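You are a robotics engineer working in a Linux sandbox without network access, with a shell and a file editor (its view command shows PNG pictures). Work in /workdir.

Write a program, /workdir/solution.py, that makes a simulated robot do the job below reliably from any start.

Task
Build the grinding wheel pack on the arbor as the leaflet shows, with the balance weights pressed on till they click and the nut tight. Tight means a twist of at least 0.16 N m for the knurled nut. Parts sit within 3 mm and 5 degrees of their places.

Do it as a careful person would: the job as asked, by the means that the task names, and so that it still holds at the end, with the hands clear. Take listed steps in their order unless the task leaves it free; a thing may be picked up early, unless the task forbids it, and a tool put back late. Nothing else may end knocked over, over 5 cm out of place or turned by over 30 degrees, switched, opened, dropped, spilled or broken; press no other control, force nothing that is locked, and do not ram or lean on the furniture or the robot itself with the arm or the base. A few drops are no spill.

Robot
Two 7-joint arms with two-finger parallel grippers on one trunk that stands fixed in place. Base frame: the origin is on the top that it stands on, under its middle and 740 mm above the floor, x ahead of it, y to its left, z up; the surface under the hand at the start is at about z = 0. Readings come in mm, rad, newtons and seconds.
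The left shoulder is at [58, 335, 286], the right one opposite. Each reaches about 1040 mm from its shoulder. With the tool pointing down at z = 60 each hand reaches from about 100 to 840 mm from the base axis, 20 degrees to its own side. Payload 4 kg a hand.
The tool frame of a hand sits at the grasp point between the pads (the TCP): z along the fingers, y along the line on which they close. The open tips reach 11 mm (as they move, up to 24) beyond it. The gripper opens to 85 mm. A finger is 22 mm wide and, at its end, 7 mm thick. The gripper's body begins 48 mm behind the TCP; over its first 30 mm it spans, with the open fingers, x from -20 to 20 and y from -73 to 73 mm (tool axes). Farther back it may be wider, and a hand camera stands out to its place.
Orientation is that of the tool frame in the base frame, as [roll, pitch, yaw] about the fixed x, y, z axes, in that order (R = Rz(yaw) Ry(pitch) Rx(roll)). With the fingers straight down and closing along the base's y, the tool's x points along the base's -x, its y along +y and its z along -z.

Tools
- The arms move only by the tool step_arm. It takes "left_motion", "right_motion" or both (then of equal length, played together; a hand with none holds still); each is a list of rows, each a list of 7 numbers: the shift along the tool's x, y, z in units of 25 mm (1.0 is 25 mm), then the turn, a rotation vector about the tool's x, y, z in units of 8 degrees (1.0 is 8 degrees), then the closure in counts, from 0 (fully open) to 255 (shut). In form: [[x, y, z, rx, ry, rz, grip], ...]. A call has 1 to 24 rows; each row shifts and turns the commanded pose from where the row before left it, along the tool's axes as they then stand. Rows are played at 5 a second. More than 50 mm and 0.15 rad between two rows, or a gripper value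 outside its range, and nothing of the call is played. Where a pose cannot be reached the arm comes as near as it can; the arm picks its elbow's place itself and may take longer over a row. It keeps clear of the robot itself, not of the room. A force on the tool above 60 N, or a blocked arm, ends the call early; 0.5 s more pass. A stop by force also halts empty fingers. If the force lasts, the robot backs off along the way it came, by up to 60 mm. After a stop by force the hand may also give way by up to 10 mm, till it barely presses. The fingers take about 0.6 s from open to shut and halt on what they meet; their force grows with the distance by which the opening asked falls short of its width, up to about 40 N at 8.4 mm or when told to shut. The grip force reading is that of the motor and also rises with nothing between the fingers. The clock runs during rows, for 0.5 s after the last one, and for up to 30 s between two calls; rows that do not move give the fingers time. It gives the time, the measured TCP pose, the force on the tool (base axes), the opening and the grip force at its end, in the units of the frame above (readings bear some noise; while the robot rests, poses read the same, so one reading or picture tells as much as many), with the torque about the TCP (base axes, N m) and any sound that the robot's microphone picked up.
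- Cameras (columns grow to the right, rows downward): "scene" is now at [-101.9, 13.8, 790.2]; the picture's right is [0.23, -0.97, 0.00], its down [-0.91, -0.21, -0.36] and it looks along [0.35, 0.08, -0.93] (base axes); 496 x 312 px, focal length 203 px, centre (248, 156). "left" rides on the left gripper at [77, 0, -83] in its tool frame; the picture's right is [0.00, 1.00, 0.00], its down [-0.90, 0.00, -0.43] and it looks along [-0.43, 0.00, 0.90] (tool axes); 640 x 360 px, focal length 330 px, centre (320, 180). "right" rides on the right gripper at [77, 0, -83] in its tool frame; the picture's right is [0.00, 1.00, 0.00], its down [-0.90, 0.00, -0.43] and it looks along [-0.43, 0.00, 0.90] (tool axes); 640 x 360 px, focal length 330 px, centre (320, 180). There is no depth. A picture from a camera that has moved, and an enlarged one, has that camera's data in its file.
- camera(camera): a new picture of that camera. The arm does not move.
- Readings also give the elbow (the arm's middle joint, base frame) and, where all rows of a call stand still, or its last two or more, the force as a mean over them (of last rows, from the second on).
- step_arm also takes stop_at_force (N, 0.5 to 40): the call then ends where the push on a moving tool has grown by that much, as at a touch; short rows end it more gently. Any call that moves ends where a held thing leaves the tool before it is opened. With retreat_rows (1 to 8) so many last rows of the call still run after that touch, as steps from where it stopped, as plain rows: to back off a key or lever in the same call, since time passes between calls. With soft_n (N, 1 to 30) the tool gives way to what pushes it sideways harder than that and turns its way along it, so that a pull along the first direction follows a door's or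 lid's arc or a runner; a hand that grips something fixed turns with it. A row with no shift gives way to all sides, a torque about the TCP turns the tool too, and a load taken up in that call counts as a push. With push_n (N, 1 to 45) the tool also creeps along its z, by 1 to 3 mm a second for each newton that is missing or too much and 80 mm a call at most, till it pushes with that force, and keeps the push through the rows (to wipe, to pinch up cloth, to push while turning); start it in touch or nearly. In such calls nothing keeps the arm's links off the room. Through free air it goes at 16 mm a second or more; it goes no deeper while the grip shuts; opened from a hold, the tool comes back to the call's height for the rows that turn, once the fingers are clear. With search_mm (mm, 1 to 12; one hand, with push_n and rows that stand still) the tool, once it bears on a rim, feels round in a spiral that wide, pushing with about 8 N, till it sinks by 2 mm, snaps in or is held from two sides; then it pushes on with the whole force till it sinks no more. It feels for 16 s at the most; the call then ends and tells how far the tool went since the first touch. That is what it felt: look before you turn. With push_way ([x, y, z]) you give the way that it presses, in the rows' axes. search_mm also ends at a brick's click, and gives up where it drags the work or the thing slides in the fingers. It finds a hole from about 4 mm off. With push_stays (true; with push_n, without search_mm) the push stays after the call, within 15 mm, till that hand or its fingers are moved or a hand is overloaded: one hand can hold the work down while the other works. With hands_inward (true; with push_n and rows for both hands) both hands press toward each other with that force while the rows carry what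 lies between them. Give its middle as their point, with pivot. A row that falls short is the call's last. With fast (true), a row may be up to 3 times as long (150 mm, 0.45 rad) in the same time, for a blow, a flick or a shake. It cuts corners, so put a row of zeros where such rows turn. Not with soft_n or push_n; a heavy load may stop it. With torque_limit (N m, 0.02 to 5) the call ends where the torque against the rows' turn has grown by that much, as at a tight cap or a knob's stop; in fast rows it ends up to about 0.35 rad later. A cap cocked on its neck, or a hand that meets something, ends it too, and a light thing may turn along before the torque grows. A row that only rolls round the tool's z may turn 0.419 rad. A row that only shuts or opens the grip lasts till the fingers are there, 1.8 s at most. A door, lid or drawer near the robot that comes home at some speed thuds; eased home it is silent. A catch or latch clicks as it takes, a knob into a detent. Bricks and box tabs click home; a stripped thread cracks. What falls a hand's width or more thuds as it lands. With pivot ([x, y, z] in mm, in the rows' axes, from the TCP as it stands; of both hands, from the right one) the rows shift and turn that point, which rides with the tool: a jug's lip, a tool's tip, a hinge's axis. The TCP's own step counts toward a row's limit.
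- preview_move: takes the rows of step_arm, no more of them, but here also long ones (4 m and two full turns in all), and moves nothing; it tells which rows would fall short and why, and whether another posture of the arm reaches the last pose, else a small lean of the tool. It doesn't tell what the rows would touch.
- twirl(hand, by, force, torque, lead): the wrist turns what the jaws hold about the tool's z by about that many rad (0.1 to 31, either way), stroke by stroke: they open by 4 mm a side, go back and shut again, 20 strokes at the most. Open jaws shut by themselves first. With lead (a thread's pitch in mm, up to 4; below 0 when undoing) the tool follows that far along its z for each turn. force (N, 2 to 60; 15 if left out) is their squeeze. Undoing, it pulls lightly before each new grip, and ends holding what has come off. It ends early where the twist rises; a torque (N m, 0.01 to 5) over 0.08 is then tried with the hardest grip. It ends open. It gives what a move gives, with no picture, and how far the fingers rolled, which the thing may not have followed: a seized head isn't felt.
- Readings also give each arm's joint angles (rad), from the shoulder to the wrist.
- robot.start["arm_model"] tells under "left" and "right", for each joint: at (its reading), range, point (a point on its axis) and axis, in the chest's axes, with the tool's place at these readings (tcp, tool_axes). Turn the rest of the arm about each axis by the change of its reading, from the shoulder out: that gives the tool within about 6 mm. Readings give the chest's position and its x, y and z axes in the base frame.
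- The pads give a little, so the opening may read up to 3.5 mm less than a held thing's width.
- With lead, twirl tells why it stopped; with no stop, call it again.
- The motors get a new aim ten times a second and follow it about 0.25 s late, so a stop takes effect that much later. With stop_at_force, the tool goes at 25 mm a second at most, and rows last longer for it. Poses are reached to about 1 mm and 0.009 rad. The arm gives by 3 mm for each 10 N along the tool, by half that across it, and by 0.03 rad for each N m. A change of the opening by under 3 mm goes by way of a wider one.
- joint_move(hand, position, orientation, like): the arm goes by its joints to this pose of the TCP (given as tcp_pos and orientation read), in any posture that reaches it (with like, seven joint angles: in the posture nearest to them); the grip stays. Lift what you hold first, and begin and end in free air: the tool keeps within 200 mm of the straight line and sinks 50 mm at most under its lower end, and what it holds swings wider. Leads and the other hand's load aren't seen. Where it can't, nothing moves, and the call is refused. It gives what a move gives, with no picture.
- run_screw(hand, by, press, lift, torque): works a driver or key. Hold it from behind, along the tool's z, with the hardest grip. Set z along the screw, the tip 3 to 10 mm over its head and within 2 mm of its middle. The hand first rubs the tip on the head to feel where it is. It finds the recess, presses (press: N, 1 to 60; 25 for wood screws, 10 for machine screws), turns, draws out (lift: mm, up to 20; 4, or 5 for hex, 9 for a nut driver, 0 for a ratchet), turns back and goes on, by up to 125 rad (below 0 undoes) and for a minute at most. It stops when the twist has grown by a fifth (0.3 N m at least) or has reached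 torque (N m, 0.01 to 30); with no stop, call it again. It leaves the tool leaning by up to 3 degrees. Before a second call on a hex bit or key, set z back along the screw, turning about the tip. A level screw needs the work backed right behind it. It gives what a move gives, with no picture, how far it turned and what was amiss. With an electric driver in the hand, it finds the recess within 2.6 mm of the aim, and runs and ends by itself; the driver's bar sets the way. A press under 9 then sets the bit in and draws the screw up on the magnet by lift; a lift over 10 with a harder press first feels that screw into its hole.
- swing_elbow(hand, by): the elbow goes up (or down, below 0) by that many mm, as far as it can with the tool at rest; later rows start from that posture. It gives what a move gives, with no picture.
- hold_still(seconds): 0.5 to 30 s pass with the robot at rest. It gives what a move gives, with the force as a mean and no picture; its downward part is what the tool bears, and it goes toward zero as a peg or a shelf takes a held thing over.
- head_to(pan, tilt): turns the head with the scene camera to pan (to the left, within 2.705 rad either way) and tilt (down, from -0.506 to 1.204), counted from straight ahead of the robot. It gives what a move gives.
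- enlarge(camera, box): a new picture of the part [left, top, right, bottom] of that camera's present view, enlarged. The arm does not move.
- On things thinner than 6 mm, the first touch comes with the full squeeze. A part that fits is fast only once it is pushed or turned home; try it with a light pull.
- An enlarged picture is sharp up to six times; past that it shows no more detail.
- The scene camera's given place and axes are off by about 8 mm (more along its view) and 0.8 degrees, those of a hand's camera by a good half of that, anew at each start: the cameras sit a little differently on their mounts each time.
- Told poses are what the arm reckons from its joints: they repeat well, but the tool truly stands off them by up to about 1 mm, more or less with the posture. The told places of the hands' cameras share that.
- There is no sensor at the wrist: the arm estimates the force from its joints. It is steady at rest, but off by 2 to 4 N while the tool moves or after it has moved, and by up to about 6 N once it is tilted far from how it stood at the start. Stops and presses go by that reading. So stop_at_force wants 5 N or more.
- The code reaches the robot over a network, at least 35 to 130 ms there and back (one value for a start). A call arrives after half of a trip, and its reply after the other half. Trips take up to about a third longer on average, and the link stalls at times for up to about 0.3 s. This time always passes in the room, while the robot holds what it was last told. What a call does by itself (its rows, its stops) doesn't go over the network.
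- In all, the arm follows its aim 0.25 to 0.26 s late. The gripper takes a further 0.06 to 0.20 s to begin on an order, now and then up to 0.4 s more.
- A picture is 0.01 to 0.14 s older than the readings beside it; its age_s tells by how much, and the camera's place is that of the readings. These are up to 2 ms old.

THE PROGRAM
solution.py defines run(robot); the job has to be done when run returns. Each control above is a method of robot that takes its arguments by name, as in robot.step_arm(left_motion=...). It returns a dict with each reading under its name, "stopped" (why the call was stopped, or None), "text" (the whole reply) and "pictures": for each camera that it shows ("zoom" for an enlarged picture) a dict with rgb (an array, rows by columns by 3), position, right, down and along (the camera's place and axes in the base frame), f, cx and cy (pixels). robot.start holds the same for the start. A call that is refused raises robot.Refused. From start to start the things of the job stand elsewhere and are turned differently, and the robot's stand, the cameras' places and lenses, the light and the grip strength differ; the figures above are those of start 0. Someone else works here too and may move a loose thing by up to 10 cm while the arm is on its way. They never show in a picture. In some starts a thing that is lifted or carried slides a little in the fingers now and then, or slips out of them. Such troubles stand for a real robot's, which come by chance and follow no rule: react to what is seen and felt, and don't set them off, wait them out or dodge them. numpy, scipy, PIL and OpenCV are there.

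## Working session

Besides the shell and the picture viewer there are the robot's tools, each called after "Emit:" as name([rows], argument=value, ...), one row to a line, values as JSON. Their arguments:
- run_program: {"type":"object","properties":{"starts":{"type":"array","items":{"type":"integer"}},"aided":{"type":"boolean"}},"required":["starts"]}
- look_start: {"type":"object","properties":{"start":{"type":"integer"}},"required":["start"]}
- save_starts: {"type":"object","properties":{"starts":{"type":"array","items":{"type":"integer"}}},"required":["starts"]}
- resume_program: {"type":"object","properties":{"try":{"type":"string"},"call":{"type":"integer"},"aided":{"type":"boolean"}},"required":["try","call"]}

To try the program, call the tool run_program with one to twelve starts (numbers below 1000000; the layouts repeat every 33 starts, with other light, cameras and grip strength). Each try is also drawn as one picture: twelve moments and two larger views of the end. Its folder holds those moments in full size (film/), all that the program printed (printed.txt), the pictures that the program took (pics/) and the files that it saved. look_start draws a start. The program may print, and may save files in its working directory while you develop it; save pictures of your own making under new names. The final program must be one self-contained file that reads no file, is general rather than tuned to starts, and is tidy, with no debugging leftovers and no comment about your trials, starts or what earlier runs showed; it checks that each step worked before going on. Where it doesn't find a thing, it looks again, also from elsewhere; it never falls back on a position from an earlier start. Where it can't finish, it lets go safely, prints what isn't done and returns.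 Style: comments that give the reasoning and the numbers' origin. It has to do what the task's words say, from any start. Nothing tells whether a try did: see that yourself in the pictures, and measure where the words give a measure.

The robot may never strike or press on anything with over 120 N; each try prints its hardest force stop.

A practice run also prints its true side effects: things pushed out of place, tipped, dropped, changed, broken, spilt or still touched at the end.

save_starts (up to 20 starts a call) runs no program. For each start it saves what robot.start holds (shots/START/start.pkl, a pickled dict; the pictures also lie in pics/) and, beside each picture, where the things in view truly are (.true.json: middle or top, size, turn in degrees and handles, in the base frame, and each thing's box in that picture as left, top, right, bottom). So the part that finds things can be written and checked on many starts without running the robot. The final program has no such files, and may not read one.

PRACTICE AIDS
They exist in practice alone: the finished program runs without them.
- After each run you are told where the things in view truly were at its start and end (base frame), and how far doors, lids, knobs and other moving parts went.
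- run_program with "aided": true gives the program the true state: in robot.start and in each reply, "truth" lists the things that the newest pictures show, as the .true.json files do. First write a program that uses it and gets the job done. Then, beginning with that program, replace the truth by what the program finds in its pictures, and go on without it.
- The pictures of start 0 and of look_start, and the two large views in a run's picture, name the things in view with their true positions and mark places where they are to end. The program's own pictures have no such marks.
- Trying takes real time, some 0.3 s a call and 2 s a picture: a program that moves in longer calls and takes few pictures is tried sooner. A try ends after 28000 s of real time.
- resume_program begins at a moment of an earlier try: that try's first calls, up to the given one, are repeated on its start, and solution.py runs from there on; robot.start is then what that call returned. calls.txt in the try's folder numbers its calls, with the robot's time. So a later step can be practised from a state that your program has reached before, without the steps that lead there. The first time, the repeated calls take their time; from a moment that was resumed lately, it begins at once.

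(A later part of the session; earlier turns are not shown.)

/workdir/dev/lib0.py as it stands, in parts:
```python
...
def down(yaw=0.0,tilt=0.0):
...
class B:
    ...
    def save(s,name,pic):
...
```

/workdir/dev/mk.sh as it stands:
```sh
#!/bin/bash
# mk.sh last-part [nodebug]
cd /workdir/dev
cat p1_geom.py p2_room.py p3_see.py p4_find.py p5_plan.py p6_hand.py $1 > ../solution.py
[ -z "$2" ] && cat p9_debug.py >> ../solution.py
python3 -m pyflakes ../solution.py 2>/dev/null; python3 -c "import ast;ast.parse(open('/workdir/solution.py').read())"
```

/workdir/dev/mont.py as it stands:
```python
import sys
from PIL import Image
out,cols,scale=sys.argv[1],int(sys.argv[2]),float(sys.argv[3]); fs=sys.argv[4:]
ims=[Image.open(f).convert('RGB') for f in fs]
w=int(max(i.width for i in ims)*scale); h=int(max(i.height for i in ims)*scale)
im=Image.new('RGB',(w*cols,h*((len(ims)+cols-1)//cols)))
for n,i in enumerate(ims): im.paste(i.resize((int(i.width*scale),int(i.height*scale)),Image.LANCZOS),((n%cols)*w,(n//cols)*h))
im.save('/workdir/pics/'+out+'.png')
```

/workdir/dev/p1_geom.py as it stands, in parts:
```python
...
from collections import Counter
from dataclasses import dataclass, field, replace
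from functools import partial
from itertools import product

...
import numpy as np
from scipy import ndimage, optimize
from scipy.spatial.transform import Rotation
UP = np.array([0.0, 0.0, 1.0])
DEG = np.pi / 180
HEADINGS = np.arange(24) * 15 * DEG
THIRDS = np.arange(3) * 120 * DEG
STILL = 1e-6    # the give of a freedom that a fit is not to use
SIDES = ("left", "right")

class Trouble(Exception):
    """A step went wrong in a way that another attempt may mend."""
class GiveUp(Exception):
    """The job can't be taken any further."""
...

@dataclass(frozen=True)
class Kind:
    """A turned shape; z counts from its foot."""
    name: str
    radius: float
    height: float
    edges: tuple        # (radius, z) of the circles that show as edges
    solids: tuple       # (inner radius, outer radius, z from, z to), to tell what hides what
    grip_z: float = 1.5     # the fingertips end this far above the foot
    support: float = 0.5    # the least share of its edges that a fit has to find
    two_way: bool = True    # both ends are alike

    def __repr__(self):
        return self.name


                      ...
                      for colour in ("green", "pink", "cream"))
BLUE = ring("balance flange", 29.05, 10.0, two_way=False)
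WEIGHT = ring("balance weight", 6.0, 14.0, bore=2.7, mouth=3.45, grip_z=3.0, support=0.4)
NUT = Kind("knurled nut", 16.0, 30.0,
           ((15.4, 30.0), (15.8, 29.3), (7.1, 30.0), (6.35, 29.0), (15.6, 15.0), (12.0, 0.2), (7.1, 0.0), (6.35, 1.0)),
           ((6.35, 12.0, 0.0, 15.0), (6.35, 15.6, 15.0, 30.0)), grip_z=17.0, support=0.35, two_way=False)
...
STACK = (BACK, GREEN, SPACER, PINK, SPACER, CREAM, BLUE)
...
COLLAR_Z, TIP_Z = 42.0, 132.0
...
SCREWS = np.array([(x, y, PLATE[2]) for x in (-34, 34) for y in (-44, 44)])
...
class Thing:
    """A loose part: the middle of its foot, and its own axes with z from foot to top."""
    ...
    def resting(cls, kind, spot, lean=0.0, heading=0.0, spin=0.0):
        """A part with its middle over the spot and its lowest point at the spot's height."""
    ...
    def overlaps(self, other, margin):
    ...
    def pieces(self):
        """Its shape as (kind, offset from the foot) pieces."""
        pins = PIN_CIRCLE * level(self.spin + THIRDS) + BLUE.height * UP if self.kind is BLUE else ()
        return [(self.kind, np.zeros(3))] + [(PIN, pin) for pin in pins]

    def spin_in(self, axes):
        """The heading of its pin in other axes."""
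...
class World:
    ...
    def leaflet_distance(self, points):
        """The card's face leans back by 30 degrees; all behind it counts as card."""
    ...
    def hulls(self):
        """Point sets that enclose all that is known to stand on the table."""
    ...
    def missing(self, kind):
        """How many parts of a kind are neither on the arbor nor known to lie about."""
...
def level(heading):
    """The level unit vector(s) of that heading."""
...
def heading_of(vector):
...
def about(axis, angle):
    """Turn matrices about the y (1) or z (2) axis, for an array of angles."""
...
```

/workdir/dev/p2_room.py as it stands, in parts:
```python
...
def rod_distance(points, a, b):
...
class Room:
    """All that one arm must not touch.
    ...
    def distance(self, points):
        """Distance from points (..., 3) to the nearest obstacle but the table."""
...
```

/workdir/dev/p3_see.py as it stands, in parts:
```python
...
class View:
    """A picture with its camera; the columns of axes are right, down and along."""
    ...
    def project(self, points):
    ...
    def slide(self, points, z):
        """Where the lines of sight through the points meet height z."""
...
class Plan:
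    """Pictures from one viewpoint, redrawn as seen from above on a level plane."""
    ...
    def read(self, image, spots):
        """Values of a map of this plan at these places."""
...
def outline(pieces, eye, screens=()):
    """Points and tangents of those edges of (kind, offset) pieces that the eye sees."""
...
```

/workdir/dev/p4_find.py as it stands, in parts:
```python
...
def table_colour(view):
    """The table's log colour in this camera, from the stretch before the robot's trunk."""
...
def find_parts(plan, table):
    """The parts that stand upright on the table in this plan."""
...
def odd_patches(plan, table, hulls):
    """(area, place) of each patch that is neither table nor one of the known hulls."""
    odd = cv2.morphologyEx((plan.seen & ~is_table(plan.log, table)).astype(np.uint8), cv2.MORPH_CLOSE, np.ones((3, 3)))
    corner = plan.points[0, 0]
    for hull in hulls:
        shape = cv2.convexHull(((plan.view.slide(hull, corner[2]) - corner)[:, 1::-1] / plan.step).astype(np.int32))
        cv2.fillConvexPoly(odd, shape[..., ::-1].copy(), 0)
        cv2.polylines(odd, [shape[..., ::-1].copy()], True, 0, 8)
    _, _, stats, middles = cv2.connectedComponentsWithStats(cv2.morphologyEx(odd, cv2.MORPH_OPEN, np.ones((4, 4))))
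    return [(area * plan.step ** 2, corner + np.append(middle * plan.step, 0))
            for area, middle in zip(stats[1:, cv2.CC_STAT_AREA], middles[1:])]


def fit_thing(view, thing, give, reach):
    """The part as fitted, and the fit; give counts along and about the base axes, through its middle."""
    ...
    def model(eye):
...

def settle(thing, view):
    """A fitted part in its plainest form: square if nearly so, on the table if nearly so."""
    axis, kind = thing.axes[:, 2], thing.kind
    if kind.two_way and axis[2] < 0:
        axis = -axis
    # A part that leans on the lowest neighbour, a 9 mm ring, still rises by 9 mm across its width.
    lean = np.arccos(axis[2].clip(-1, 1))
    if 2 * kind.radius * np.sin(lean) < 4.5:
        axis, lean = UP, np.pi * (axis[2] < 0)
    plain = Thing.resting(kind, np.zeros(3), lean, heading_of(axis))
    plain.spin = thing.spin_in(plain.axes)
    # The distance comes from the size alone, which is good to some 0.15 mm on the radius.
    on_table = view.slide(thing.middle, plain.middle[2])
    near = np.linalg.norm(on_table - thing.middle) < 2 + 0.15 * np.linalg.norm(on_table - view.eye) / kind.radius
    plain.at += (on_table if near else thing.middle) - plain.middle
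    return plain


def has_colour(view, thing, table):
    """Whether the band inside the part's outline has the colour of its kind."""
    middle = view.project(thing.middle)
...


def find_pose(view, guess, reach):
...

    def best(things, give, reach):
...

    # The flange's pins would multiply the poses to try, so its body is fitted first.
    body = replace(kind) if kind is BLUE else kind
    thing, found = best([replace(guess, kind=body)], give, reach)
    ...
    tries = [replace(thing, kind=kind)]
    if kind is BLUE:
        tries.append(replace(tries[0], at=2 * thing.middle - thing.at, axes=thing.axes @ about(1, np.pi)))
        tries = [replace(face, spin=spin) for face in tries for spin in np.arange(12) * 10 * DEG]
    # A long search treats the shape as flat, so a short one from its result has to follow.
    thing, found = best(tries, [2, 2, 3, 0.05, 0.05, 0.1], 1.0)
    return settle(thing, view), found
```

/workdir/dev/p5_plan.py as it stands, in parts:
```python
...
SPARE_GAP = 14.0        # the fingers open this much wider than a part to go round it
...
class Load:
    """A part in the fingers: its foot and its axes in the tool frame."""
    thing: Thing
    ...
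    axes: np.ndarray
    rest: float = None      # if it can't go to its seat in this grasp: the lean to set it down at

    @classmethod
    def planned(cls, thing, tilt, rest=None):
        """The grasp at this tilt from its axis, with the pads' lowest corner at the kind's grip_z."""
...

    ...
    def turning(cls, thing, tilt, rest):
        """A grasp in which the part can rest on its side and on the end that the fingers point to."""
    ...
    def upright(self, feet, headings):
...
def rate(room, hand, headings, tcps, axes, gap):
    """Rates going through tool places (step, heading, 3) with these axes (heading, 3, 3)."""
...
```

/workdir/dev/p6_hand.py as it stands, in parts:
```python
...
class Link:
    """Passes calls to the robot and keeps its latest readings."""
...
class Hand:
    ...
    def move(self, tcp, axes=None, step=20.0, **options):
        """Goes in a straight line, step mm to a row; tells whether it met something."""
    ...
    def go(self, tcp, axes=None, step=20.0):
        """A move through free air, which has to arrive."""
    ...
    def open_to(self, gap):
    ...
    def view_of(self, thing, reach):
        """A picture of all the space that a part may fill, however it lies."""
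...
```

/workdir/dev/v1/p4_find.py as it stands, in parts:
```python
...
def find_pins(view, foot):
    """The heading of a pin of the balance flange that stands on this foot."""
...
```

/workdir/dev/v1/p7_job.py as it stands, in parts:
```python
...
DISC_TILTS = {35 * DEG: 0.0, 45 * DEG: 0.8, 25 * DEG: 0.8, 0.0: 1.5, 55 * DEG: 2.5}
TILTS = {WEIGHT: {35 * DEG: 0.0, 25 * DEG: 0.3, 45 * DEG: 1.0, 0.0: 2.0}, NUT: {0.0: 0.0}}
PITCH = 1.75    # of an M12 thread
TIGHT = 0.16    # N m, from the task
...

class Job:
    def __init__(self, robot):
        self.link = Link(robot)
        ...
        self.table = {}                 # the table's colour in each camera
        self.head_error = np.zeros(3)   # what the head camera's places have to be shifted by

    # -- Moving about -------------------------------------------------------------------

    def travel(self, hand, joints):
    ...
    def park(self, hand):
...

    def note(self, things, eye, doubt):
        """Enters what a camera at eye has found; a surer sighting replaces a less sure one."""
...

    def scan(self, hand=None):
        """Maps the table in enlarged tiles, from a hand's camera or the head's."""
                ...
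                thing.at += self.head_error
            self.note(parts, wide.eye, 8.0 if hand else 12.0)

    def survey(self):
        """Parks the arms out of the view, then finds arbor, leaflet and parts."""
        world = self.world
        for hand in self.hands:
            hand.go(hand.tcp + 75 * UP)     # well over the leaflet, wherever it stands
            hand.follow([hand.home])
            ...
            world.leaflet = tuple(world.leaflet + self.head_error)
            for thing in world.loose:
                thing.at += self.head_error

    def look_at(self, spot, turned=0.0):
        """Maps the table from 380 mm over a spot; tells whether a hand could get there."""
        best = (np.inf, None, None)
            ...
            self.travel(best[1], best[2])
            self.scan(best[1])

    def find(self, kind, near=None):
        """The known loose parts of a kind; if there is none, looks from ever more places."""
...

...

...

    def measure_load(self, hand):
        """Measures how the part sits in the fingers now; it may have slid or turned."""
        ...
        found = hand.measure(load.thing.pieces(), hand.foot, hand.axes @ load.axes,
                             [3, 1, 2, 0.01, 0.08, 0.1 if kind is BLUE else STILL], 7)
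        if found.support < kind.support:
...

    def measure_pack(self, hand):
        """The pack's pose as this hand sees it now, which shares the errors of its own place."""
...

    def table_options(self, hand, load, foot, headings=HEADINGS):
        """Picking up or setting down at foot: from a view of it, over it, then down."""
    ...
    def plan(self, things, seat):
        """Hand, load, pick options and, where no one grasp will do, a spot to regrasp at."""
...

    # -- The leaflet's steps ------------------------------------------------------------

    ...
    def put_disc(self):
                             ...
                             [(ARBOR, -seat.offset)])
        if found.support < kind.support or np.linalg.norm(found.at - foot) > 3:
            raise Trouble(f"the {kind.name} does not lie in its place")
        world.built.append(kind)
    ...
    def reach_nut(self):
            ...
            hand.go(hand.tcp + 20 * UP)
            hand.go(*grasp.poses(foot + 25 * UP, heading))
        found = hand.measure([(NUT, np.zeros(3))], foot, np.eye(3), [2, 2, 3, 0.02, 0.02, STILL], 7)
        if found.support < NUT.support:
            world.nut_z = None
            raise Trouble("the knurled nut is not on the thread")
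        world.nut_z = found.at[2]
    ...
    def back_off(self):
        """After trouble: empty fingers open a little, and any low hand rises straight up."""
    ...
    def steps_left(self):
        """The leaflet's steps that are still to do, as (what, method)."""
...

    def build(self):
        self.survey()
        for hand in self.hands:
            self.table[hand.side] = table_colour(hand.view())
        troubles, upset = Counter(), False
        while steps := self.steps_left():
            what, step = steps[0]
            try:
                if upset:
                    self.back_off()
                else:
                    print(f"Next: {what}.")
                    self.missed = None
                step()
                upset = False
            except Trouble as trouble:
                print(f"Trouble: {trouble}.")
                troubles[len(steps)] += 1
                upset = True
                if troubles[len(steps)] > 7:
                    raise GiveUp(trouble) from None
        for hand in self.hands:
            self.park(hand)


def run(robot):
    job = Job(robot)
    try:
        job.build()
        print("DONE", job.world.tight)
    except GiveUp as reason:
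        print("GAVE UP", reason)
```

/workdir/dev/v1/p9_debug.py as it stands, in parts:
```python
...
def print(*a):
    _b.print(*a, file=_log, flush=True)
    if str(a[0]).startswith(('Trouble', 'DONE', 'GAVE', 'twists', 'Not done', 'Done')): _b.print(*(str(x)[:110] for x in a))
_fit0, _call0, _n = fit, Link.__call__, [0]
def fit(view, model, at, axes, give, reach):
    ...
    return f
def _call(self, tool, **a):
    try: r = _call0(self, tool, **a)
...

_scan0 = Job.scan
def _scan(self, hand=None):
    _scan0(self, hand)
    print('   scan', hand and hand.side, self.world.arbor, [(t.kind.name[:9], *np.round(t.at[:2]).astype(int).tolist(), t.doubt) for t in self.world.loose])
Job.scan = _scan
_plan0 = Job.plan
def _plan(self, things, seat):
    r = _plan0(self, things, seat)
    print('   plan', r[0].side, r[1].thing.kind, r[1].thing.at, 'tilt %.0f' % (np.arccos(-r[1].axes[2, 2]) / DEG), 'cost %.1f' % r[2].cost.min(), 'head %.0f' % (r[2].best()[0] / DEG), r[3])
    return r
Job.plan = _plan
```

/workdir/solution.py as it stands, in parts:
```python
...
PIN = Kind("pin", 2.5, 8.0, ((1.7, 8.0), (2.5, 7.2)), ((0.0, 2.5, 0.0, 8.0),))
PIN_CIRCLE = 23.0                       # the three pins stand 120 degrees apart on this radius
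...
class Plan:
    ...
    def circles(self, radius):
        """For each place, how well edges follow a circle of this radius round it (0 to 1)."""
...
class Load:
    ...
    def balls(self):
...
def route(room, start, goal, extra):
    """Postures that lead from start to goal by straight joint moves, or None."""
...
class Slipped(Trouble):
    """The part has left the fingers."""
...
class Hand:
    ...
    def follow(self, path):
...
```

```bash
cd /workdir; python3 - <<'EOF'
def sub(s,a,b):
    assert s.count(a)==1,(s.count(a),a)
    return s.replace(a,b)
def cut(s,a,b,new):
    i=s.index(a); j=s.index(b,i) if b else len(s)
    return s[:i]+new+s[j:]
p='dev/p1_geom.py'; s=open(p).read()
s=sub(s,"""    two_way: bool = True    # both ends are alike
""","""    two_way: bool = True    # both ends are alike
    pins: bool = False
""")
s=sub(s,"29.05, 10.0, two_way=False)","29.05, 10.0, two_way=False, pins=True)")
s=sub(s,"BLUE.height * UP if self.kind is BLUE else ()","BLUE.height * UP if self.kind.pins else ()")
open(p,'w').write(s)
p='dev/p4_find.py'; s=open(p).read()
s=sub(s,"[:, 1::-1] / plan.step)","[:, :2] / plan.step)")
s=s.replace("shape[..., ::-1].copy()","shape")
s=sub(s,"body = replace(kind) if kind is BLUE else kind","body = replace(kind, pins=False)")
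s=sub(s,"    if kind is BLUE:\n        tries","    if kind.pins:\n        tries")
open(p,'w').write(s)

p='dev/p7_job.py'; s=open(p).read()
s=sub(s,"STILL = 1e-6    # the give of a freedom that a fit is not to use\n","")
s=sub(s,"PITCH = 1.75 ","""# A part is turned by a quarter at a time, the hand going from 55 degrees on one side of the
# plumb line to 35 on the other; more would put the camera on the table.  90 only moves it.
TURNING_TILTS = (55, -35, 145, -125, 90, -90)
PITCH = 1.75 """)
s=sub(s,'''class Job:
''','''@dataclass
class Choice:
    """A way to pick up a part; ready tells that the hand already stands before it."""
    cost: float
    hand: Hand
    load: Load
    heading: float
    joints: np.ndarray
    ready: bool


class Job:
''')
s=sub(s,'''        self.head_error = np.zeros(3)   # what the head camera's places have to be shifted by
''','''        self.head_error = np.zeros(3)   # what the head camera's places have to be shifted by
        self.ghosts = []                # sightings that a close look did not bear out
        self.lost = {}                  # for each kind, where one was last missed
''')
s=cut(s,"    def note(self","    def scan(self",'''    def is_real(self, thing, eye):
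        """False for a drawing on the leaflet and for a sighting that has twice proved false."""
        doubts = sum(ghost.kind is thing.kind and ghost.overlaps(thing, 0) for ghost in self.ghosts)
        return doubts < 2 and self.world.leaflet_distance(np.linspace(thing.middle, eye, 150)).min() > 0

    def note(self, things, eye, doubt):
        """Enters what a camera at eye has found; a surer sighting replaces a less sure one."""
        world, seen = self.world, []
        for thing in things:
            sight = np.linspace(thing.at + thing.top * UP, eye, 150)
            from_axis = np.linalg.norm((sight - world.arbor)[:, :2], axis=1)
            on_pack = from_axis[0] < 45 or (world.built and from_axis[sight[:, 2] < world.stack_top + 20].min() < 25)
            if on_pack or not self.is_real(thing, eye):
                continue
            thing.doubt = doubt
            twins = [known for known in world.loose if known.overlaps(thing, known.doubt + doubt)]
            if all(known.doubt >= doubt for known in twins):
                world.loose = [known for known in world.loose if known not in twins] + [thing]
                seen.append(thing)
        return seen

    def seek_fallen(self, hand, plan, kind):
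        """Looks closely at each place of the plan where a part may have come down, however it lies."""
        world, table, (eye, axes) = self.world, self.table[hand.side], hand.camera_pose
        centre = plan.view.slide(eye + axes[:, 2], 0.0)
        size = 4 * kind.radius * max(kind.radius, kind.height / 2)
        patches = [(place * (1, 1, 0), kind.radius + 4) for area, place in odd_patches(plan, table, world.hulls())
                   if 0.15 * size < area < 3 * size]
        # On the pack, the plate or another part it makes no patch of its own.
        perches = [(world.arbor + world.stack_top * UP, 27)]
        perches += [(world.arbor + about(2, world.front) @ screw * (0.8, 0.8, 1), 27) for screw in SCREWS]
        perches += [(t.middle * (1, 1, 0) + t.top * UP, t.reach) for t in world.loose if t.kind.radius > kind.radius]
        known = [world.arbor + offset + kind.height / 2 * UP for piece, offset in world.pack() if piece is kind]
        for group in (patches, [perch for perch in perches if np.linalg.norm((perch[0] - centre)[:2]) < 170]):
            for spot, reach in sorted(group, key=lambda entry: np.linalg.norm(entry[0] - centre))[:8]:
                guess = Thing.resting(kind, spot)
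                if world.missing(kind) <= 0 or not self.is_real(guess, eye):
                    continue
                view = hand.view_of(guess, reach)
                thing, found = find_pose(view, guess, reach)
                others = known + [other.middle for other in world.loose if other.kind is kind]
                if (found.support > kind.support + 0.1 and thing.floor > -1 and has_colour(view, thing, table)
                        and all(rod_distance(other, eye, 2 * thing.middle - eye) > kind.radius / 2 for other in others)
                        and self.is_real(thing, eye)):
                    world.loose.append(thing)

''')
s=sub(s,"    def scan(self, hand=None):","    def scan(self, hand=None, wanted=None):")
s=sub(s,'''            self.note(parts, wide.eye, 8.0 if hand else 12.0)
''','''            self.note(parts, wide.eye, 8.0 if hand else 12.0)
            if hand and wanted:
                self.seek_fallen(hand, plan, wanted)
''')
s=sub(s,"            hand.go(hand.tcp + 75 * UP)     # well over the leaflet, wherever it stands",
        "            hand.move(hand.tcp + 75 * UP)   # well over the leaflet, or as high as the arm reaches")
s=sub(s,'''    def look_at(self, spot, turned=0.0):
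        """Maps the table from 380 mm over a spot; tells whether a hand could get there."""''','''    def look_at(self, spot, wanted, turned=0.0):
        """Maps the table from 380 mm over a spot, if a hand can get there."""''')
s=sub(s,"            self.scan(best[1])\n","            self.scan(best[1], wanted)\n")
s=cut(s,"    def find(self","    def measure_load",'''    def find(self, kind):
        """The known loose parts of a kind; if there is none, looks from ever more places."""
        def from_parked(hand):
            for arm in self.hands:
                self.park(arm)
            self.scan(hand, kind)

        arbor, quarters = self.world.arbor, np.arange(4) * 90 * DEG
        looks = [partial(self.look_at, self.lost[kind], kind, turned) for turned in quarters[::2] if kind in self.lost]
        looks += [partial(from_parked, hand) for hand in (*self.hands, None)]
        looks += [partial(self.look_at, arbor + 120 * level(heading), kind, heading) for heading in quarters]
        looks += [partial(self.look_at, np.array([x, y, 0.0]), kind) for x in (150, 750) for y in (-480, -160, 160, 480)]
        for look in [lambda: None, *looks]:
            look()
            things = [thing for thing in self.world.loose if thing.kind is kind]
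            if things:
                return things
        if self.ghosts:
            self.ghosts.clear()     # one of them may have been real after all
            raise Trouble(f"no {kind.name} is to be seen")
        raise GiveUp(f"no {kind.name} is to be seen")

    def inspect(self, hand, thing):
        """Looks at a part and its neighbours from near by; gives the part as now known, or None."""
        world, table, wide = self.world, self.table[hand.side], hand.view()
        world.loose.remove(thing)
        seen = self.note(find_parts(Plan([wide], thing.middle, 150, 10.0, 1.0), table), wide.eye, 3.0)
        same = next((other for other in seen if other.kind is thing.kind and other.overlaps(thing, 25)), None)
        if same:
            world.loose.remove(same)
        guess = same or thing
        view = hand.view_of(guess, guess.doubt + 3)
        better, found = find_pose(view, guess, guess.doubt + 3)
        if found.support < thing.kind.support or better.floor < -1 or not (same or has_colour(view, better, table)):
            self.ghosts.append(thing)
            self.lost[thing.kind] = thing.middle * (1, 1, 0)
            return None
        better.doubt = 2.0
        world.loose.append(better)
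        return better

''')
s=sub(s,"0.1 if kind is BLUE else STILL]","0.1 if kind.pins else STILL]")
s=cut(s,"    def table_options","    # -- The leaflet's steps",'''    def way_up(self, thing, axes):
        """The way to and from a part, per mm of height: straight up, but along the fingers near the pack."""
        under = thing.floor < COLLAR_Z - 5 and np.linalg.norm((thing.middle - self.world.arbor)[:2]) < 50 + thing.reach
        return axes[..., 2] / np.minimum(axes[..., 2:, 2], -0.5) if under else UP

    def table_options(self, hand, load, place, headings, tcp, axes):
        """Picking up or setting down: from a view of the place, over it, then down."""
        over = tcp + 25 * self.way_up(place, axes)
        return rate(Room(self.world, hand, place.floor, but=load.thing), hand, headings,
                    np.stack([over - 60 * axes[..., 2], over, tcp]), axes, load.gap + SPARE_GAP)

    def seat_options(self, hand, load, seat, headings=HEADINGS):
        """Seating: from a view of the seat past the part, over the seat, then down."""
        foot = self.world.arbor + seat.offset
        aside = foot * (1, 1, 0) + (TIP_Z + 14) * UP - (load.gap / 2 + 26) * level(headings)
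        feet = np.stack(np.broadcast_arrays(aside, foot * (1, 1, 0) + seat.entry * UP, foot))
        return rate(Room(self.world, hand, foot[2]), hand, headings, *load.upright(feet, headings),
                    load.gap + SPARE_GAP)

    def grasps(self, thing):
        """(load, cost) for each way to hold a part; one that only moves it costs 40."""
        if thing.lean < 50 * DEG:
            for tilt, cost in TILTS.get(thing.kind, DISC_TILTS).items():
                yield Load.planned(thing, tilt), cost
            for tilt, cost in DISC_TILTS.items():
                yield Load.planned(thing, tilt, rest=0.0), cost + 40
            return
        upside_down = thing.lean > 130 * DEG
        for tilt in TURNING_TILTS:
            end = 0 if abs(tilt) < 90 else 180
            stands = not upside_down and abs(tilt) != 90 and (end == 0 or thing.kind.two_way)
            rest = end if stands else 90 * np.sign(tilt)
            yield Load.turning(thing, tilt * DEG, rest * DEG), 0 if stands or upside_down else 40

    def choices(self, thing, seat):
        """The ways in which the hands can pick up a part and take it on toward its seat."""
        for hand, (load, extra) in product(self.hands, self.grasps(thing)):
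            tcp, axes, raised = load.picks(HEADINGS)
            slant = abs(axes[:, 2, 1])      # the fingers have to close within 12 degrees of level
            fits = (raised < 5) & (slant < 0.21)
            if not fits.any():
                continue
            picks = self.table_options(hand, load, thing, HEADINGS, tcp, axes)
            cost = np.where(fits, picks.cost + raised + 20 * slant + extra, np.inf)
            if load.rest is None and cost.min() < np.inf:
                seating = self.seat_options(hand, load, seat).cost
                if thing.kind.pins:
                    # Its pins have to end at set headings, so pick and seating go in pairs.
                    shift = round((self.world.front - thing.spin) / HEADINGS[1])
                    cost += np.tile(np.roll(seating, -shift).reshape(3, -1).min(0), 3)
                else:
                    cost += seating.min()
            ready = ((axes * hand.axes).sum((1, 2)) > 2.95) & (
                np.linalg.norm(tcp + 25 * self.way_up(thing, axes) - 60 * axes[..., 2] - hand.tcp, axis=1) < 45)
            cost += 1.0 * (hand.parked and not hand.other.parked) - 5.0 * ready
            if cost.min() < np.inf:
                i = cost.argmin()
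                yield Choice(cost[i], hand, load, HEADINGS[i], picks.joints[i], ready[i])

    def choose(self, things, seat):
        choices = [choice for thing in things for choice in self.choices(thing, seat)]
        if not choices:
            raise GiveUp(f"no hand can get at the {seat.kind.name}")
        return min(choices, key=lambda choice: choice.cost)

    def rests(self, hand):
        """(part, posture) for free places round the arbor where this hand can set its load down."""
        load, thing = hand.load, hand.load.thing
        spots = np.vstack([self.world.arbor + radius * level(HEADINGS) for radius in (130, 170)])
        spots = spots[Room(self.world, hand).distance(spots) > thing.kind.radius + 45]
        for spot in sorted(spots, key=lambda spot: np.linalg.norm(spot - hand.tcp)):
            places = [Thing.resting(thing.kind, spot, load.rest or 0.0, heading, thing.spin) for heading in HEADINGS]
            poses = load.poses(np.array([p.at for p in places]), np.array([p.axes for p in places]))
            options = self.table_options(hand, load, places[0], HEADINGS, *poses)
            yield from ((places[i], options.joints[i]) for i in options.cost.argsort()[:6] if options.cost[i] < 15)

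    # -- Handling -----------------------------------------------------------------------

    def pick(self, hand, load, heading):
        """From the view of the part to holding it well up."""
        world, thing = self.world, load.thing
        tcp, axes, _ = load.picks(heading)
        way, tilt = self.way_up(thing, axes), 0.03 if thing.lean else 0.002
        hand.go(tcp + (thing.top - thing.floor + 14) * way, axes)
        for _ in range(3):
            blocked = hand.move(tcp, axes, stop_at_force=8) and hand.tcp[2] > tcp[2] + 2
            # A last look, as the part may be moved while the hand is on its way.
            now, found = fit_thing(hand.view_of(thing, 6), thing, [6, 6, thing.kind.radius / 30, tilt, tilt, 0.05], 6)
            if found.support < thing.kind.support or blocked:
                hand.move(hand.tcp + 40 * way)
                raise Trouble(f"the {thing.kind.name} is not between the fingers")
            thing.at, thing.axes = now.at - now.floor * (now.floor < 3) * UP, now.axes
            tcp, axes, _ = load.picks(heading)
            if np.linalg.norm((tcp - hand.tcp)[:2]) < 2.0:
                break
        hand.open_to(load.gap - 9)      # 8.4 mm short of the width gives the full grip
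        if abs(hand.gap - load.gap + 1) > 2.8:
            raise Trouble(f"the fingers did not close on the {thing.kind.name}")
        hand.load = load
        load.at = (thing.at - hand.tcp) @ hand.axes
        thing.spin = thing.spin_in(hand.axes @ load.axes)
        world.loose.remove(thing)
        hand.go(hand.tcp + (70 if thing.floor < COLLAR_Z - 5 else TIP_Z + 35 - thing.floor) * way)
        if load.rest is None:
            self.measure_load(hand)

    def let_go(self, hand, height):
        """Opens the fingers and lifts their tips to that height."""
        load, foot = hand.load, hand.foot
        hand.load = None
        hand.open_to(load.gap + SPARE_GAP)
        hand.go(hand.tcp + (height - foot[2]) * UP)

    def set_down(self, hand, seat=None):
        """Lays the held part on a free place, if it may be one from where it can go on to the seat."""
        load = hand.load
        good = (rest for rest in islice(self.rests(hand), 60)
                if seat is None or any(choice.cost < 25 for choice in self.choices(rest[0], seat)))
        place, joints = next(chain(good, self.rests(hand)), (None, None))
        if place is None:
            raise GiveUp(f"there is no place to set the {load.thing.kind.name} down")
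        self.travel(hand, joints)
        with suppress(Trouble):     # the grasp as it was made is then the best guess
            self.measure_load(hand)
        hand.go(*load.poses(place.at + 25 * UP, place.axes))
        hand.move(hand.tcp - 35 * UP, step=2.5, stop_at_force=7)
        place.at[:2] = hand.foot[:2]
        self.world.loose.append(settle(place))
        self.let_go(hand, place.at[2] + 70)

    def fetch(self, seat):
        """Gets a part for the seat into a hand that can seat it."""
        inspected = None
        for _ in range(16):
            holder = next((hand for hand in self.hands if hand.load), None)
            if holder and holder.load.rest is None:
                return holder
            if holder:
                self.set_down(holder, seat)
                continue
            choice = self.choose(self.find(seat.kind), seat)
            hand, load = choice.hand, choice.load
            if choice.ready and load.thing is inspected:
                self.pick(hand, load, choice.heading)
            else:
                if abs(choice.joints - hand.joints).max() > 0.02:
                    self.travel(hand, choice.joints)
                hand.open_to(load.gap + SPARE_GAP)
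                inspected = self.inspect(hand, load.thing)
        raise Trouble(f"the {seat.kind.name} could not be picked up")

    def line_up(self, hand, seat):
        """Brings the held part over its seat; gives the seat's place as this hand sees it."""
        load = hand.load
        # The leaflet's view from above has one of the flange's pins toward the plate's lettered side.
        headings = self.world.front - load.thing.spin + THIRDS if seat.kind.pins else HEADINGS
        options = self.seat_options(hand, load, seat, headings)
        load.attempts += 1
        if options.cost.min() == np.inf or load.attempts > 3:
            load.rest = 0.0
            raise Trouble(f"the {seat.kind.name} can't be seated as it is held")
        heading, joints = options.best()
        self.travel(hand, joints)
        self.measure_load(hand)
        pack = self.measure_pack(hand)
        over = pack.at + pack.axes @ (seat.offset * (1, 1, 0) + 120 * UP)
        over[2] = seat.entry
        hand.go(*load.upright(over * (1, 1, 0) + (TIP_Z + 8) * UP, heading))
        for _ in range(4):
            self.measure_load(hand)
            lean = np.linalg.norm((hand.axes @ load.axes)[:2, 2])
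            if np.linalg.norm((hand.foot - over)[:2]) < 0.7 and lean < 1.2 * DEG:
                break
            hand.go(*load.upright(over, heading))
        return over * (1, 1, 0) + seat.offset[2] * UP, heading

''')
s=sub(s,"np.linalg.norm(found.at - foot) > 3:","np.linalg.norm(found.at - foot) > 4:")
s=sub(s,'''            raise Trouble(f"the {kind.name} does not lie in its place")''','''            self.lost[kind] = world.arbor
            raise Trouble(f"the {kind.name} does not lie in its place")''')
s=sub(s,"hand.go(*grasp.poses(foot + 25 * UP, heading))","hand.go(*grasp.upright(foot + 25 * UP, heading))")
s=sub(s,"            world.nut_z = None\n","            world.nut_z, self.lost[NUT] = None, world.arbor\n")
s=cut(s,"    def build(self",None,'''    def build(self):
        self.survey()
        troubles, trouble = Counter(), None
        while steps := self.steps_left():
            what, step = steps[0]
            try:
                if trouble:
                    self.back_off()
                else:
                    print(f"Next: {what}.")
                if isinstance(trouble, Slipped):    # it may now lie in the way, so it is looked for at once
                    self.lost[trouble.kind] = trouble.spot
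                    self.look_at(trouble.spot, trouble.kind)
                step()
                trouble = None
            except Trouble as caught:
                trouble = caught
                print(f"Trouble: {trouble}.")
                troubles[len(steps)] += 1
                if troubles[len(steps)] > 9:
                    raise GiveUp(trouble) from None

    def withdraw(self):
        """Lays down what is still held and takes the hands clear, as far as that can be done."""
        for attempt, hand in product(range(2), self.hands):
            with suppress(Trouble, GiveUp):
                self.back_off()
                if hand.load:
                    self.set_down(hand)
                self.park(hand)


def run(robot):
    job = Job(robot)
    try:
        job.build()
    except (GiveUp, Trouble) as reason:
        print(f"Giving up: {reason}.")
    if job.world.leaflet is not None:
        job.withdraw()
    left = [what for what, _ in job.steps_left()]
    print(f"Not done: {'; '.join(left)}." if left else "Done: the pack is built and its nut is tight.")
''')
s=sub(s,'''            for thing in world.loose:
                thing.at += self.head_error
''','''            for thing in world.loose:
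                thing.at += self.head_error
        for hand in self.hands:
            self.table[hand.side] = table_colour(hand.view())
''')
open(p,'w').write(s)

p='dev/p1_geom.py'; s=open(p).read()
s=sub(s,"from itertools import product","from itertools import chain, islice, product")
s=sub(s,"from dataclasses import","from contextlib import suppress\nfrom dataclasses import")
s=sub(s,"from scipy import ndimage, optimize","from scipy import ndimage")
open(p,'w').write(s)
p='dev/p5_plan.py'; s=open(p).read()
s=sub(s,"the lean to set it down at\n","the lean to set it down at\n    attempts: int = 0       # to seat it\n")
open(p,'w').write(s)
p='dev/p4_find.py'; s=open(p).read()
s=cut(s,"def settle(","def has_colour",'''def settle(thing):
    """A part in its plainest form: the right way up if either will do, and square if nearly so."""
    axis, kind = thing.axes[:, 2], thing.kind
    if kind.two_way and axis[2] < 0:
        axis = -axis
    # One that leans on the lowest neighbour, a 9 mm ring, rises by twice this much across its width.
    lean = np.arccos(axis[2].clip(-1, 1))
    if 2 * kind.radius * np.sin(lean) < 4.5:
        axis, lean = UP, np.pi * (axis[2] < 0)
    plain = Thing.resting(kind, np.append(thing.middle[:2], thing.floor), lean, heading_of(axis))
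    plain.spin = thing.spin_in(plain.axes)
    plain.at += thing.middle - plain.middle
    return plain


''')
s=sub(s,'''    return settle(thing, view), found
''','''    # Its distance comes from its size alone, which is good to some 0.15 mm on the radius.
    thing = settle(thing)
    to_table = view.slide(thing.middle, thing.middle[2] - thing.floor) - thing.middle
    if np.linalg.norm(to_table) < 2 + 0.15 * np.linalg.norm(thing.middle - view.eye) / kind.radius:
        thing.at += to_table
    return thing, found
''')
s=sub(s,"Thing.resting(kind, np.append(thing.middle[:2], thing.floor), lean, heading_of(axis))","Thing.resting(kind, np.zeros(3), lean, heading_of(axis))")
open(p,'w').write(s)

p='dev/p9_debug.py'; s=open(p).read()
s=sub(s,"('Trouble', 'DONE', 'GAVE', 'twists', 'Not done', 'Done')","('Trouble', 'Giving', 'Not done', 'Done', '!')")
s=cut(s,"_fit0, _call0","def _call",'''_fit0, _call0, _n, _quiet = fit, Link.__call__, [0], [0]
def _show(view, points, text, **more):
    _n[0] += 1
    im = view.rgb.astype(np.uint8).copy()
    for u, v in view.project(points) - .5:
        if abs(u) < 1e4 and abs(v) < 1e4: cv2.circle(im, (int(u * 16), int(v * 16)), 6, (255, 0, 255), -1, cv2.LINE_AA, 4)
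    cv2.putText(im, f"{_n[0]} {text}", (5, 22), 0, .7, (255, 255, 0), 2)
    _Im.fromarray(im).save(f"fit{_n[0]:03d}.jpg", quality=88)
    _pk.dump(dict(rgb=view.rgb.astype(np.uint8), eye=view.eye, axes=view.axes, f=view.f, centre=view.centre, **more), open(f"fit{_n[0]:03d}.pkl", "wb"))
def fit(view, model, at, axes, give, reach):
    f = _fit0(view, model, at, axes, give, reach)
    if np.any(view.eye) and not _quiet[0]:
        _show(view, f.at + model((view.eye - f.at) @ f.axes)[0] @ f.axes.T, f"{f.support:.2f}", at=at, rot=axes, give=give, reach=reach)
        print(f"   fit{_n[0]:03d} sup {f.support:.2f} at {f.at} moved {f.at - at} turned {Rotation.from_matrix(axes.T @ f.axes).as_rotvec() / DEG}")
    return f
def _say(t): return f"{t.kind.name} mid {t.middle} floor {t.floor:.1f} lean {t.lean / DEG:.0f} head {heading_of(t.axes[:, 2]) / DEG:.0f} spin {t.spin / DEG:.0f}"
_pose0 = find_pose
def find_pose(view, guess, reach):
    _quiet[0] = 1
    t, f = _pose0(view, guess, reach)
    _quiet[0] = 0
    _show(view, t.at + outline(t.pieces(), (view.eye - t.at) @ t.axes)[0] @ t.axes.T, f"{f.support:.2f} lean {t.lean / DEG:.0f}",
          kind=guess.kind.name, at=guess.at, rot=guess.axes, reach=reach)
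    print(f"   pose{_n[0]:03d} sup {f.support:.2f} n {f.count} {_say(t)} from {guess.middle} reach {reach:.0f}")
    return t, f
''')
s=cut(s,"_scan0 = Job.scan",None,'''_scan0 = Job.scan
def _scan(self, hand=None, wanted=None):
    _scan0(self, hand, wanted)
    print('   scan', hand and hand.side, self.world.arbor, [(t.kind.name[:9], *np.round(t.middle[:2]).astype(int).tolist(), t.doubt) for t in self.world.loose])
Job.scan = _scan
_choose0 = Job.choose
def _choose(self, things, seat):
    c = _choose0(self, things, seat)
    print('   plan', c.hand.side, _say(c.load.thing), 'tilt %.0f' % (np.arctan2(c.load.axes[2, 0], -c.load.axes[2, 2]) / DEG), 'cost %.1f' % c.cost, 'phi %.0f' % (c.heading / DEG), 'rest', c.load.rest and round(c.load.rest / DEG), 'ready' * int(c.ready))
    return c
Job.choose = _choose
''')
open(p,'w').write(s)
EOF
dev/mk.sh p7_job.py
cat > dev/t22.py <<'EOF'
import pickle,time,collections
exec(open('/workdir/dev/tl.py').read())
rows=pickle.load(open('dev/loose_rows.pkl','rb'))
KINDS={k.name:k for k in (*STACK,WEIGHT,NUT)}
from multiprocessing import Pool
def one(r):
    k=KINDS[r[0]]
    d=pickle.load(open(r[3],'rb')); v=View(d['rgb'].astype(np.float32),d['eye'],d['axes'],d['f'],d['centre'])
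    t0=time.process_time(); t,f=find_pose(v,Thing(k,d['at']),6); 
    return r[0],r[1],f.support,t.lean/DEG,t.floor,np.linalg.norm((t.middle-r[2])[:2]),time.process_time()-t0,r[3],t.spin/DEG
cv2.setNumThreads(1)
res=Pool(4).map(one,rows)
for n in KINDS:
    R=[x for x in res if x[0]==n and x[1]>.45]
    print(n,len(R),'sup',np.percentile([x[2] for x in R],[0,10,50]),'off',np.percentile([x[5] for x in R],[50,100]),'time',np.percentile([x[6] for x in R],[50,100]))
for x in res:
    if x[3] or abs(x[4])>.01 or x[1]<.45: print(x[0],np.round(x[1:7],2),x[7][5:])
EOF
nproc; OMP_NUM_THREADS=1 OPENBLAS_NUM_THREADS=1 python3 dev/t22.py
```

```text
2
back flange 23 sup [0.92 0.95 0.98] off [0.06 0.31] time [0.09 0.11]
green wheel 23 sup [0.91 0.93 0.96] off [0.09 0.47] time [0.1  0.11]
spacer ring 42 sup [0.66 0.83 0.94] off [0.04 0.46] time [0.09 2.62]
pink wheel 22 sup [0.76 0.81 0.88] off [0.06 0.21] time [0.1  2.75]
cream wheel 23 sup [0.58 0.67 0.74] off [0.09 0.33] time [2.76 3.16]
balance flange 24 sup [0.85 0.92 0.96] off [0.04 0.14] time [1.4  1.47]
balance weight 60 sup [0.82 0.85 0.91] off [0.1  0.72] time [0.07 0.74]
knurled nut 21 sup [0.63 0.64 0.73] off [0.32 0.77] time [0.97 1.08]
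back flange [ 0.11  0.05 87.95  0.    8.81  2.44] 025_start10/fit006.pkl
back flange [ 0.01  0.   89.34 -0.    3.98  2.64] 025_start10/fit007.pkl
spacer ring [ 0.02  0.04 85.64  0.    9.06  2.69] 025_start11/fit023.pkl
balance flange [  0.97   0.96 180.    -8.32   0.02   1.41] 025_start11/fit062.pkl
cream wheel [ 0.12  0.09 88.55 -0.   14.59  2.61] 025_start16/fit047.pkl
cream wheel [ 0.01  0.05 88.53  0.   10.16  2.73] 025_start16/fit048.pkl
green wheel [ 0.13  0.07 89.66 -0.    5.88  2.65] 025_start17/fit017.pkl
balance weight [ 0.06  0.96  0.    0.   11.46  0.72] 025_start18/fit070.pkl
balance weight [0.29 0.92 0.   0.   3.1  0.72] 025_start7/fit083.pkl
knurled nut [  0.18   0.67 180.    -0.     3.93   0.89] 025_start8/fit083.pkl
knurled nut [  0.2    0.66 180.    -0.     4.03   0.93] 025_start8/fit084.pkl
knurled nut [  0.24   0.67 180.     0.     3.78   0.9 ] 025_start8/fit085.pkl
knurled nut [  0.3    0.62 180.    -0.     6.26   0.89] 025_start8/fit086.pkl
knurled nut [  0.22   0.71 180.    -0.     4.54   0.93] 025_start8/fit087.pkl
knurled nut [  0.21   0.68 180.    -0.     4.1    0.82] 025_start8/fit088.pkl
knurled nut [  0.3    0.7  180.    -0.     2.81   1.04] 025_start8/fit089.pkl
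knurled nut [  0.2    0.71 180.    -0.     4.93   1.04] 025_start8/fit090.pkl
knurled nut [  0.32   0.66 180.    -0.     6.26   0.92] 025_start8/fit091.pkl
knurled nut [  0.23   0.7  180.    -0.     4.79   0.92] 025_start8/fit092.pkl
knurled nut [  0.3    0.68 180.    -0.     6.26   0.89] 025_start8/fit093.pkl
knurled nut [  0.3    0.67 180.    -0.     6.43   0.87] 025_start8/fit094.pkl
knurled nut [  0.23   0.69 180.    -0.     4.75   0.89] 025_start8/fit095.pkl
knurled nut [  0.3    0.68 180.    -0.     6.86   0.91] 025_start8/fit096.pkl
knurled nut [  0.26   0.67 180.    -0.     6.56   0.89] 025_start8/fit097.pkl
knurled nut [  0.31   0.61 180.    -0.     2.87   0.9 ] 025_start8/fit098.pkl
knurled nut [  0.24   0.75 180.    -0.     4.34   0.85] 025_start8/fit099.pkl
knurled nut [  0.28   0.7  180.    -0.     4.1    0.91] 025_start8/fit100.pkl
knurled nut [  0.26   0.66 180.    -0.     6.78   0.84] 025_start8/fit101.pkl
knurled nut [  0.27   0.67 180.    -0.     2.31   0.7 ] 025_start8/fit102.pkl
knurled nut [  0.28   0.66 180.    -0.     6.22   0.83] 025_start8/fit103.pkl
knurled nut [  0.23   0.65 180.    -0.     4.93   0.75] 025_start8/fit104.pkl
knurled nut [  0.28   0.64 180.    -0.     2.55   0.82] 025_start8/fit105.pkl
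knurled nut [  0.26   0.66 180.    -0.     2.47   0.75] 025_start8/fit106.pkl
knurled nut [  0.24   0.7  180.    -0.     3.82   0.9 ] 025_start8/fit107.pkl
knurled nut [  0.28   0.65 180.    -0.     3.3    0.93] 025_start8/fit108.pkl
knurled nut [  0.3    0.67 180.    -0.     3.94   0.83] 025_start8/fit109.pkl
knurled nut [  0.19   0.62 180.    -0.     4.56   0.8 ] 025_start8/fit110.pkl
```

```bash
cd /workdir; cat > dev/t23.py <<'EOF'
import pickle
exec(open('/workdir/dev/tl.py').read())
rows=[r for r in pickle.load(open('dev/loose_rows.pkl','rb')) if r[0]=='balance flange']
ims=[]
for r in rows:
    d=pickle.load(open(r[3],'rb')); v=View(d['rgb'].astype(np.float32),d['eye'],d['axes'],d['f'],d['centre'])
    t,f=fit_thing(v,Thing(replace(BLUE,pins=False),d['at']),[6,6,3,.15,.15,.15],6)
    sc=[fit_thing(v,replace(t,kind=BLUE,spin=s),[2,2,3,.05,.05,.1],1.0)[1] for s in np.arange(12)*10*DEG]
    inv=fit_thing(v,replace(t,kind=BLUE,at=2*t.middle-t.at,axes=t.axes@about(1,np.pi)),[2,2,3,.05,.05,.1],1.0)[1]
    print(r[3][9:-4],round(f.score),round(inv.score),[round(x.score) for x in sc])
EOF
OMP_NUM_THREADS=1 python3 dev/t23.py; python3 dev/mont.py m 2 0.8 runs/025_start11/fit062.jpg runs/025_start11/fit063.jpg
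```

```text
start10/fit055 246 246 [377, 180, 127, 120, 125, 110, 113, 118, 103, 105, 110, 185]
start10/fit056 238 232 [367, 166, 113, 100, 97, 94, 91, 103, 114, 105, 105, 171]
start11/fit061 228 228 [67, 69, 67, 67, 67, 67, 88, 60, 282, 125, 59, 59]
start11/fit062 211 211 [51, 56, 71, 61, 63, 53, 73, 80, 204, 103, 63, 59]
start12/fit051 224 224 [53, 53, 61, 115, 333, 104, 60, 62, 60, 60, 62, 63]
start12/fit052 199 199 [45, 41, 50, 94, 299, 122, 83, 79, 67, 54, 41, 41]
start12/fit054 223 223 [55, 63, 70, 107, 343, 118, 61, 63, 64, 63, 63, 54]
start12/fit055 193 189 [47, 50, 40, 94, 293, 109, 83, 76, 75, 53, 34, 36]
start13/fit052 214 212 [54, 52, 52, 52, 107, 366, 100, 56, 48, 46, 44, 54]
start13/fit053 226 229 [69, 65, 65, 89, 143, 367, 165, 117, 97, 94, 92, 75]
start15/fit054 227 228 [136, 394, 121, 81, 67, 73, 67, 67, 67, 67, 67, 74]
start15/fit055 219 214 [114, 351, 124, 54, 80, 45, 74, 65, 62, 71, 95, 92]
start16/fit056 232 226 [122, 116, 116, 120, 110, 116, 183, 384, 140, 134, 116, 94]
start16/fit057 194 195 [152, 144, 151, 158, 172, 178, 207, 340, 164, 150, 164, 140]
start17/fit064 232 233 [133, 392, 113, 83, 82, 101, 90, 90, 88, 74, 92, 86]
start17/fit065 215 214 [140, 360, 170, 132, 142, 111, 107, 111, 112, 131, 125, 127]
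start17/fit066 227 226 [175, 388, 155, 81, 77, 74, 73, 79, 71, 85, 77, 84]
start17/fit067 206 212 [176, 350, 171, 131, 116, 116, 99, 102, 69, 113, 122, 123]
start18/fit051 226 233 [396, 168, 70, 62, 63, 62, 61, 58, 60, 60, 66, 153]
start18/fit052 236 238 [397, 89, 62, 71, 70, 73, 73, 71, 73, 73, 72, 140]
start7/fit059 209 210 [54, 49, 44, 48, 65, 110, 373, 116, 65, 47, 47, 47]
start7/fit060 192 194 [47, 48, 67, 77, 56, 106, 340, 91, 36, 39, 44, 56]
start8/fit051 220 221 [72, 35, 342, 109, 62, 58, 61, 58, 59, 61, 58, 58]
start8/fit052 190 188 [70, 20, 293, 79, 54, 66, 85, 64, 103, 76, 64, 106]
```

View /workdir/pics/m.png

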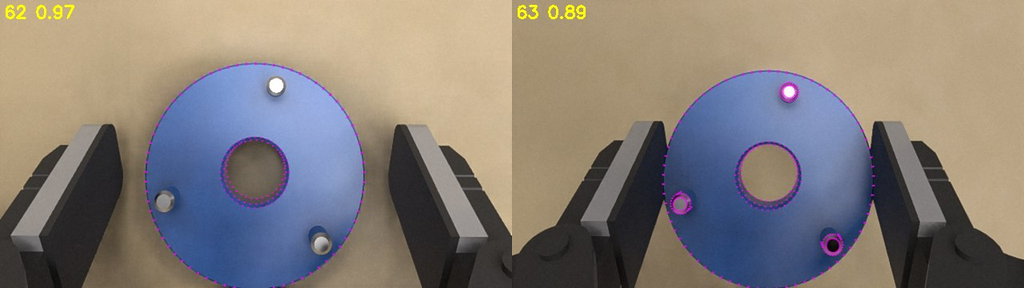

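```bash
cd /workdir; cat > dev/ed.py <<'EOF'
class F:
    def __init__(s,n): s.p='/workdir/dev/'+n; s.s=open(s.p).read()
    def sub(s,a,b):
        assert s.s.count(a)==1,(s.s.count(a),a); s.s=s.s.replace(a,b); return s
    def cut(s,a,b,new):
        i=s.s.index(a); j=s.s.index(b,i) if b else len(s.s); s.s=s.s[:i]+new+s.s[j:]; return s
    def __enter__(s): return s
    def __exit__(s,t,*a):
        if t is None: open(s.p,'w').write(s.s)
EOF
python3 - <<'EOF'
import sys; sys.path.insert(0,'/workdir/dev')
from ed import F
with F('p4_find.py') as f:
    f.sub('''        tries = [replace(face, spin=spin) for face in tries for spin in np.arange(12) * 10 * DEG]
''','''        tries = [replace(face, spin=find_pins(view, face)) for face in tries]
''')
    f.sub('''def settle(''','''def find_pins(view, flange):
    """The heading, in the balance flange's own axes, at which its pins show best."""
    own = replace(view, eye=(view.eye - flange.at) @ flange.axes, axes=flange.axes.T @ view.axes)
    plan, angles = Plan([own], (0, 0), 30, BLUE.height + PIN.height, 0.25), np.arange(360) * DEG
    ends = plan.read(sum(plan.circles(radius) for radius, _ in PIN.edges), PIN_CIRCLE * level(angles))
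    return angles[ends.reshape(3, 120).sum(0).argmax()]


def settle(''')
EOF
sed -i 's/    if x\[3\] or abs(x\[4\])>.01 or x\[1\]<.45:/    if x[1]>.45 and (x[3] or abs(x[4])>.01):/' dev/t22.py; OMP_NUM_THREADS=1 OPENBLAS_NUM_THREADS=1 python3 dev/t22.py
cat > dev/drop.py <<'EOF'


# ---- development only: let parts fall on purpose to practise the recovery ----
_rng = np.random.default_rng()
_drops = dict(DROPS)
_line0 = Job.line_up
def _line(self, hand, seat):
    if _drops.get(seat.kind.name, 0) > 0:
        _drops[seat.kind.name] -= 1
        load = hand.load
        o = self.seat_options(hand, load, seat)
        path = route(Room(self.world, hand), hand.joints, o.best()[1], load.balls())
        share = min(1.0, _rng.uniform(0.0, 1.25))
        line = np.concatenate([np.linspace(a, b, 20) for a, b in zip([hand.joints] + path, path)])
        k = int(share * (len(line) - 1))
        self.park(hand.other)
        hand.follow(path[:k // 20] + [line[k]])
        t = _rng.normal(0, TUMBLE, 2)
        hand.counts = int(255 * (1 - (load.gap + 8) / 85)); hand.load = None
        v = _rng.normal(0, 0.15, 2)
        hand.rows([[v[0], v[1], 0, t[0] * .3, t[1], 0]] * 3)
        print(f"! dropped {seat.kind.name} at {hand.tcp.round()} share {share:.2f}")
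        raise Slipped(seat.kind, hand.tcp * (1, 1, 0))
    return _line0(self, hand, seat)
Job.line_up = _line
EOF
cat > dev/mkdrop.sh <<'EOF'
#!/bin/bash
cd /workdir; dev/mk.sh p7_job.py; echo -e "\nDROPS = $1\nTUMBLE = ${2:-0.4}" >> solution.py; cat dev/drop.py >> solution.py
EOF
chmod +x dev/mkdrop.sh; dev/mkdrop.sh "{'balance weight':2,'knurled nut':2}"
```

```text
back flange 23 sup [0.92 0.95 0.98] off [0.06 0.31] time [0.08 0.1 ]
green wheel 23 sup [0.91 0.93 0.96] off [0.09 0.47] time [0.09 0.1 ]
spacer ring 42 sup [0.66 0.83 0.94] off [0.04 0.46] time [0.08 2.55]
pink wheel 22 sup [0.76 0.81 0.88] off [0.06 0.21] time [0.09 2.44]
cream wheel 23 sup [0.58 0.67 0.74] off [0.09 0.33] time [2.49 2.78]
balance flange 24 sup [0.91 0.92 0.96] off [0.05 0.16] time [0.2  0.23]
balance weight 60 sup [0.82 0.85 0.91] off [0.1  0.72] time [0.06 0.62]
knurled nut 21 sup [0.63 0.64 0.73] off [0.32 0.77] time [0.85 0.92]
```

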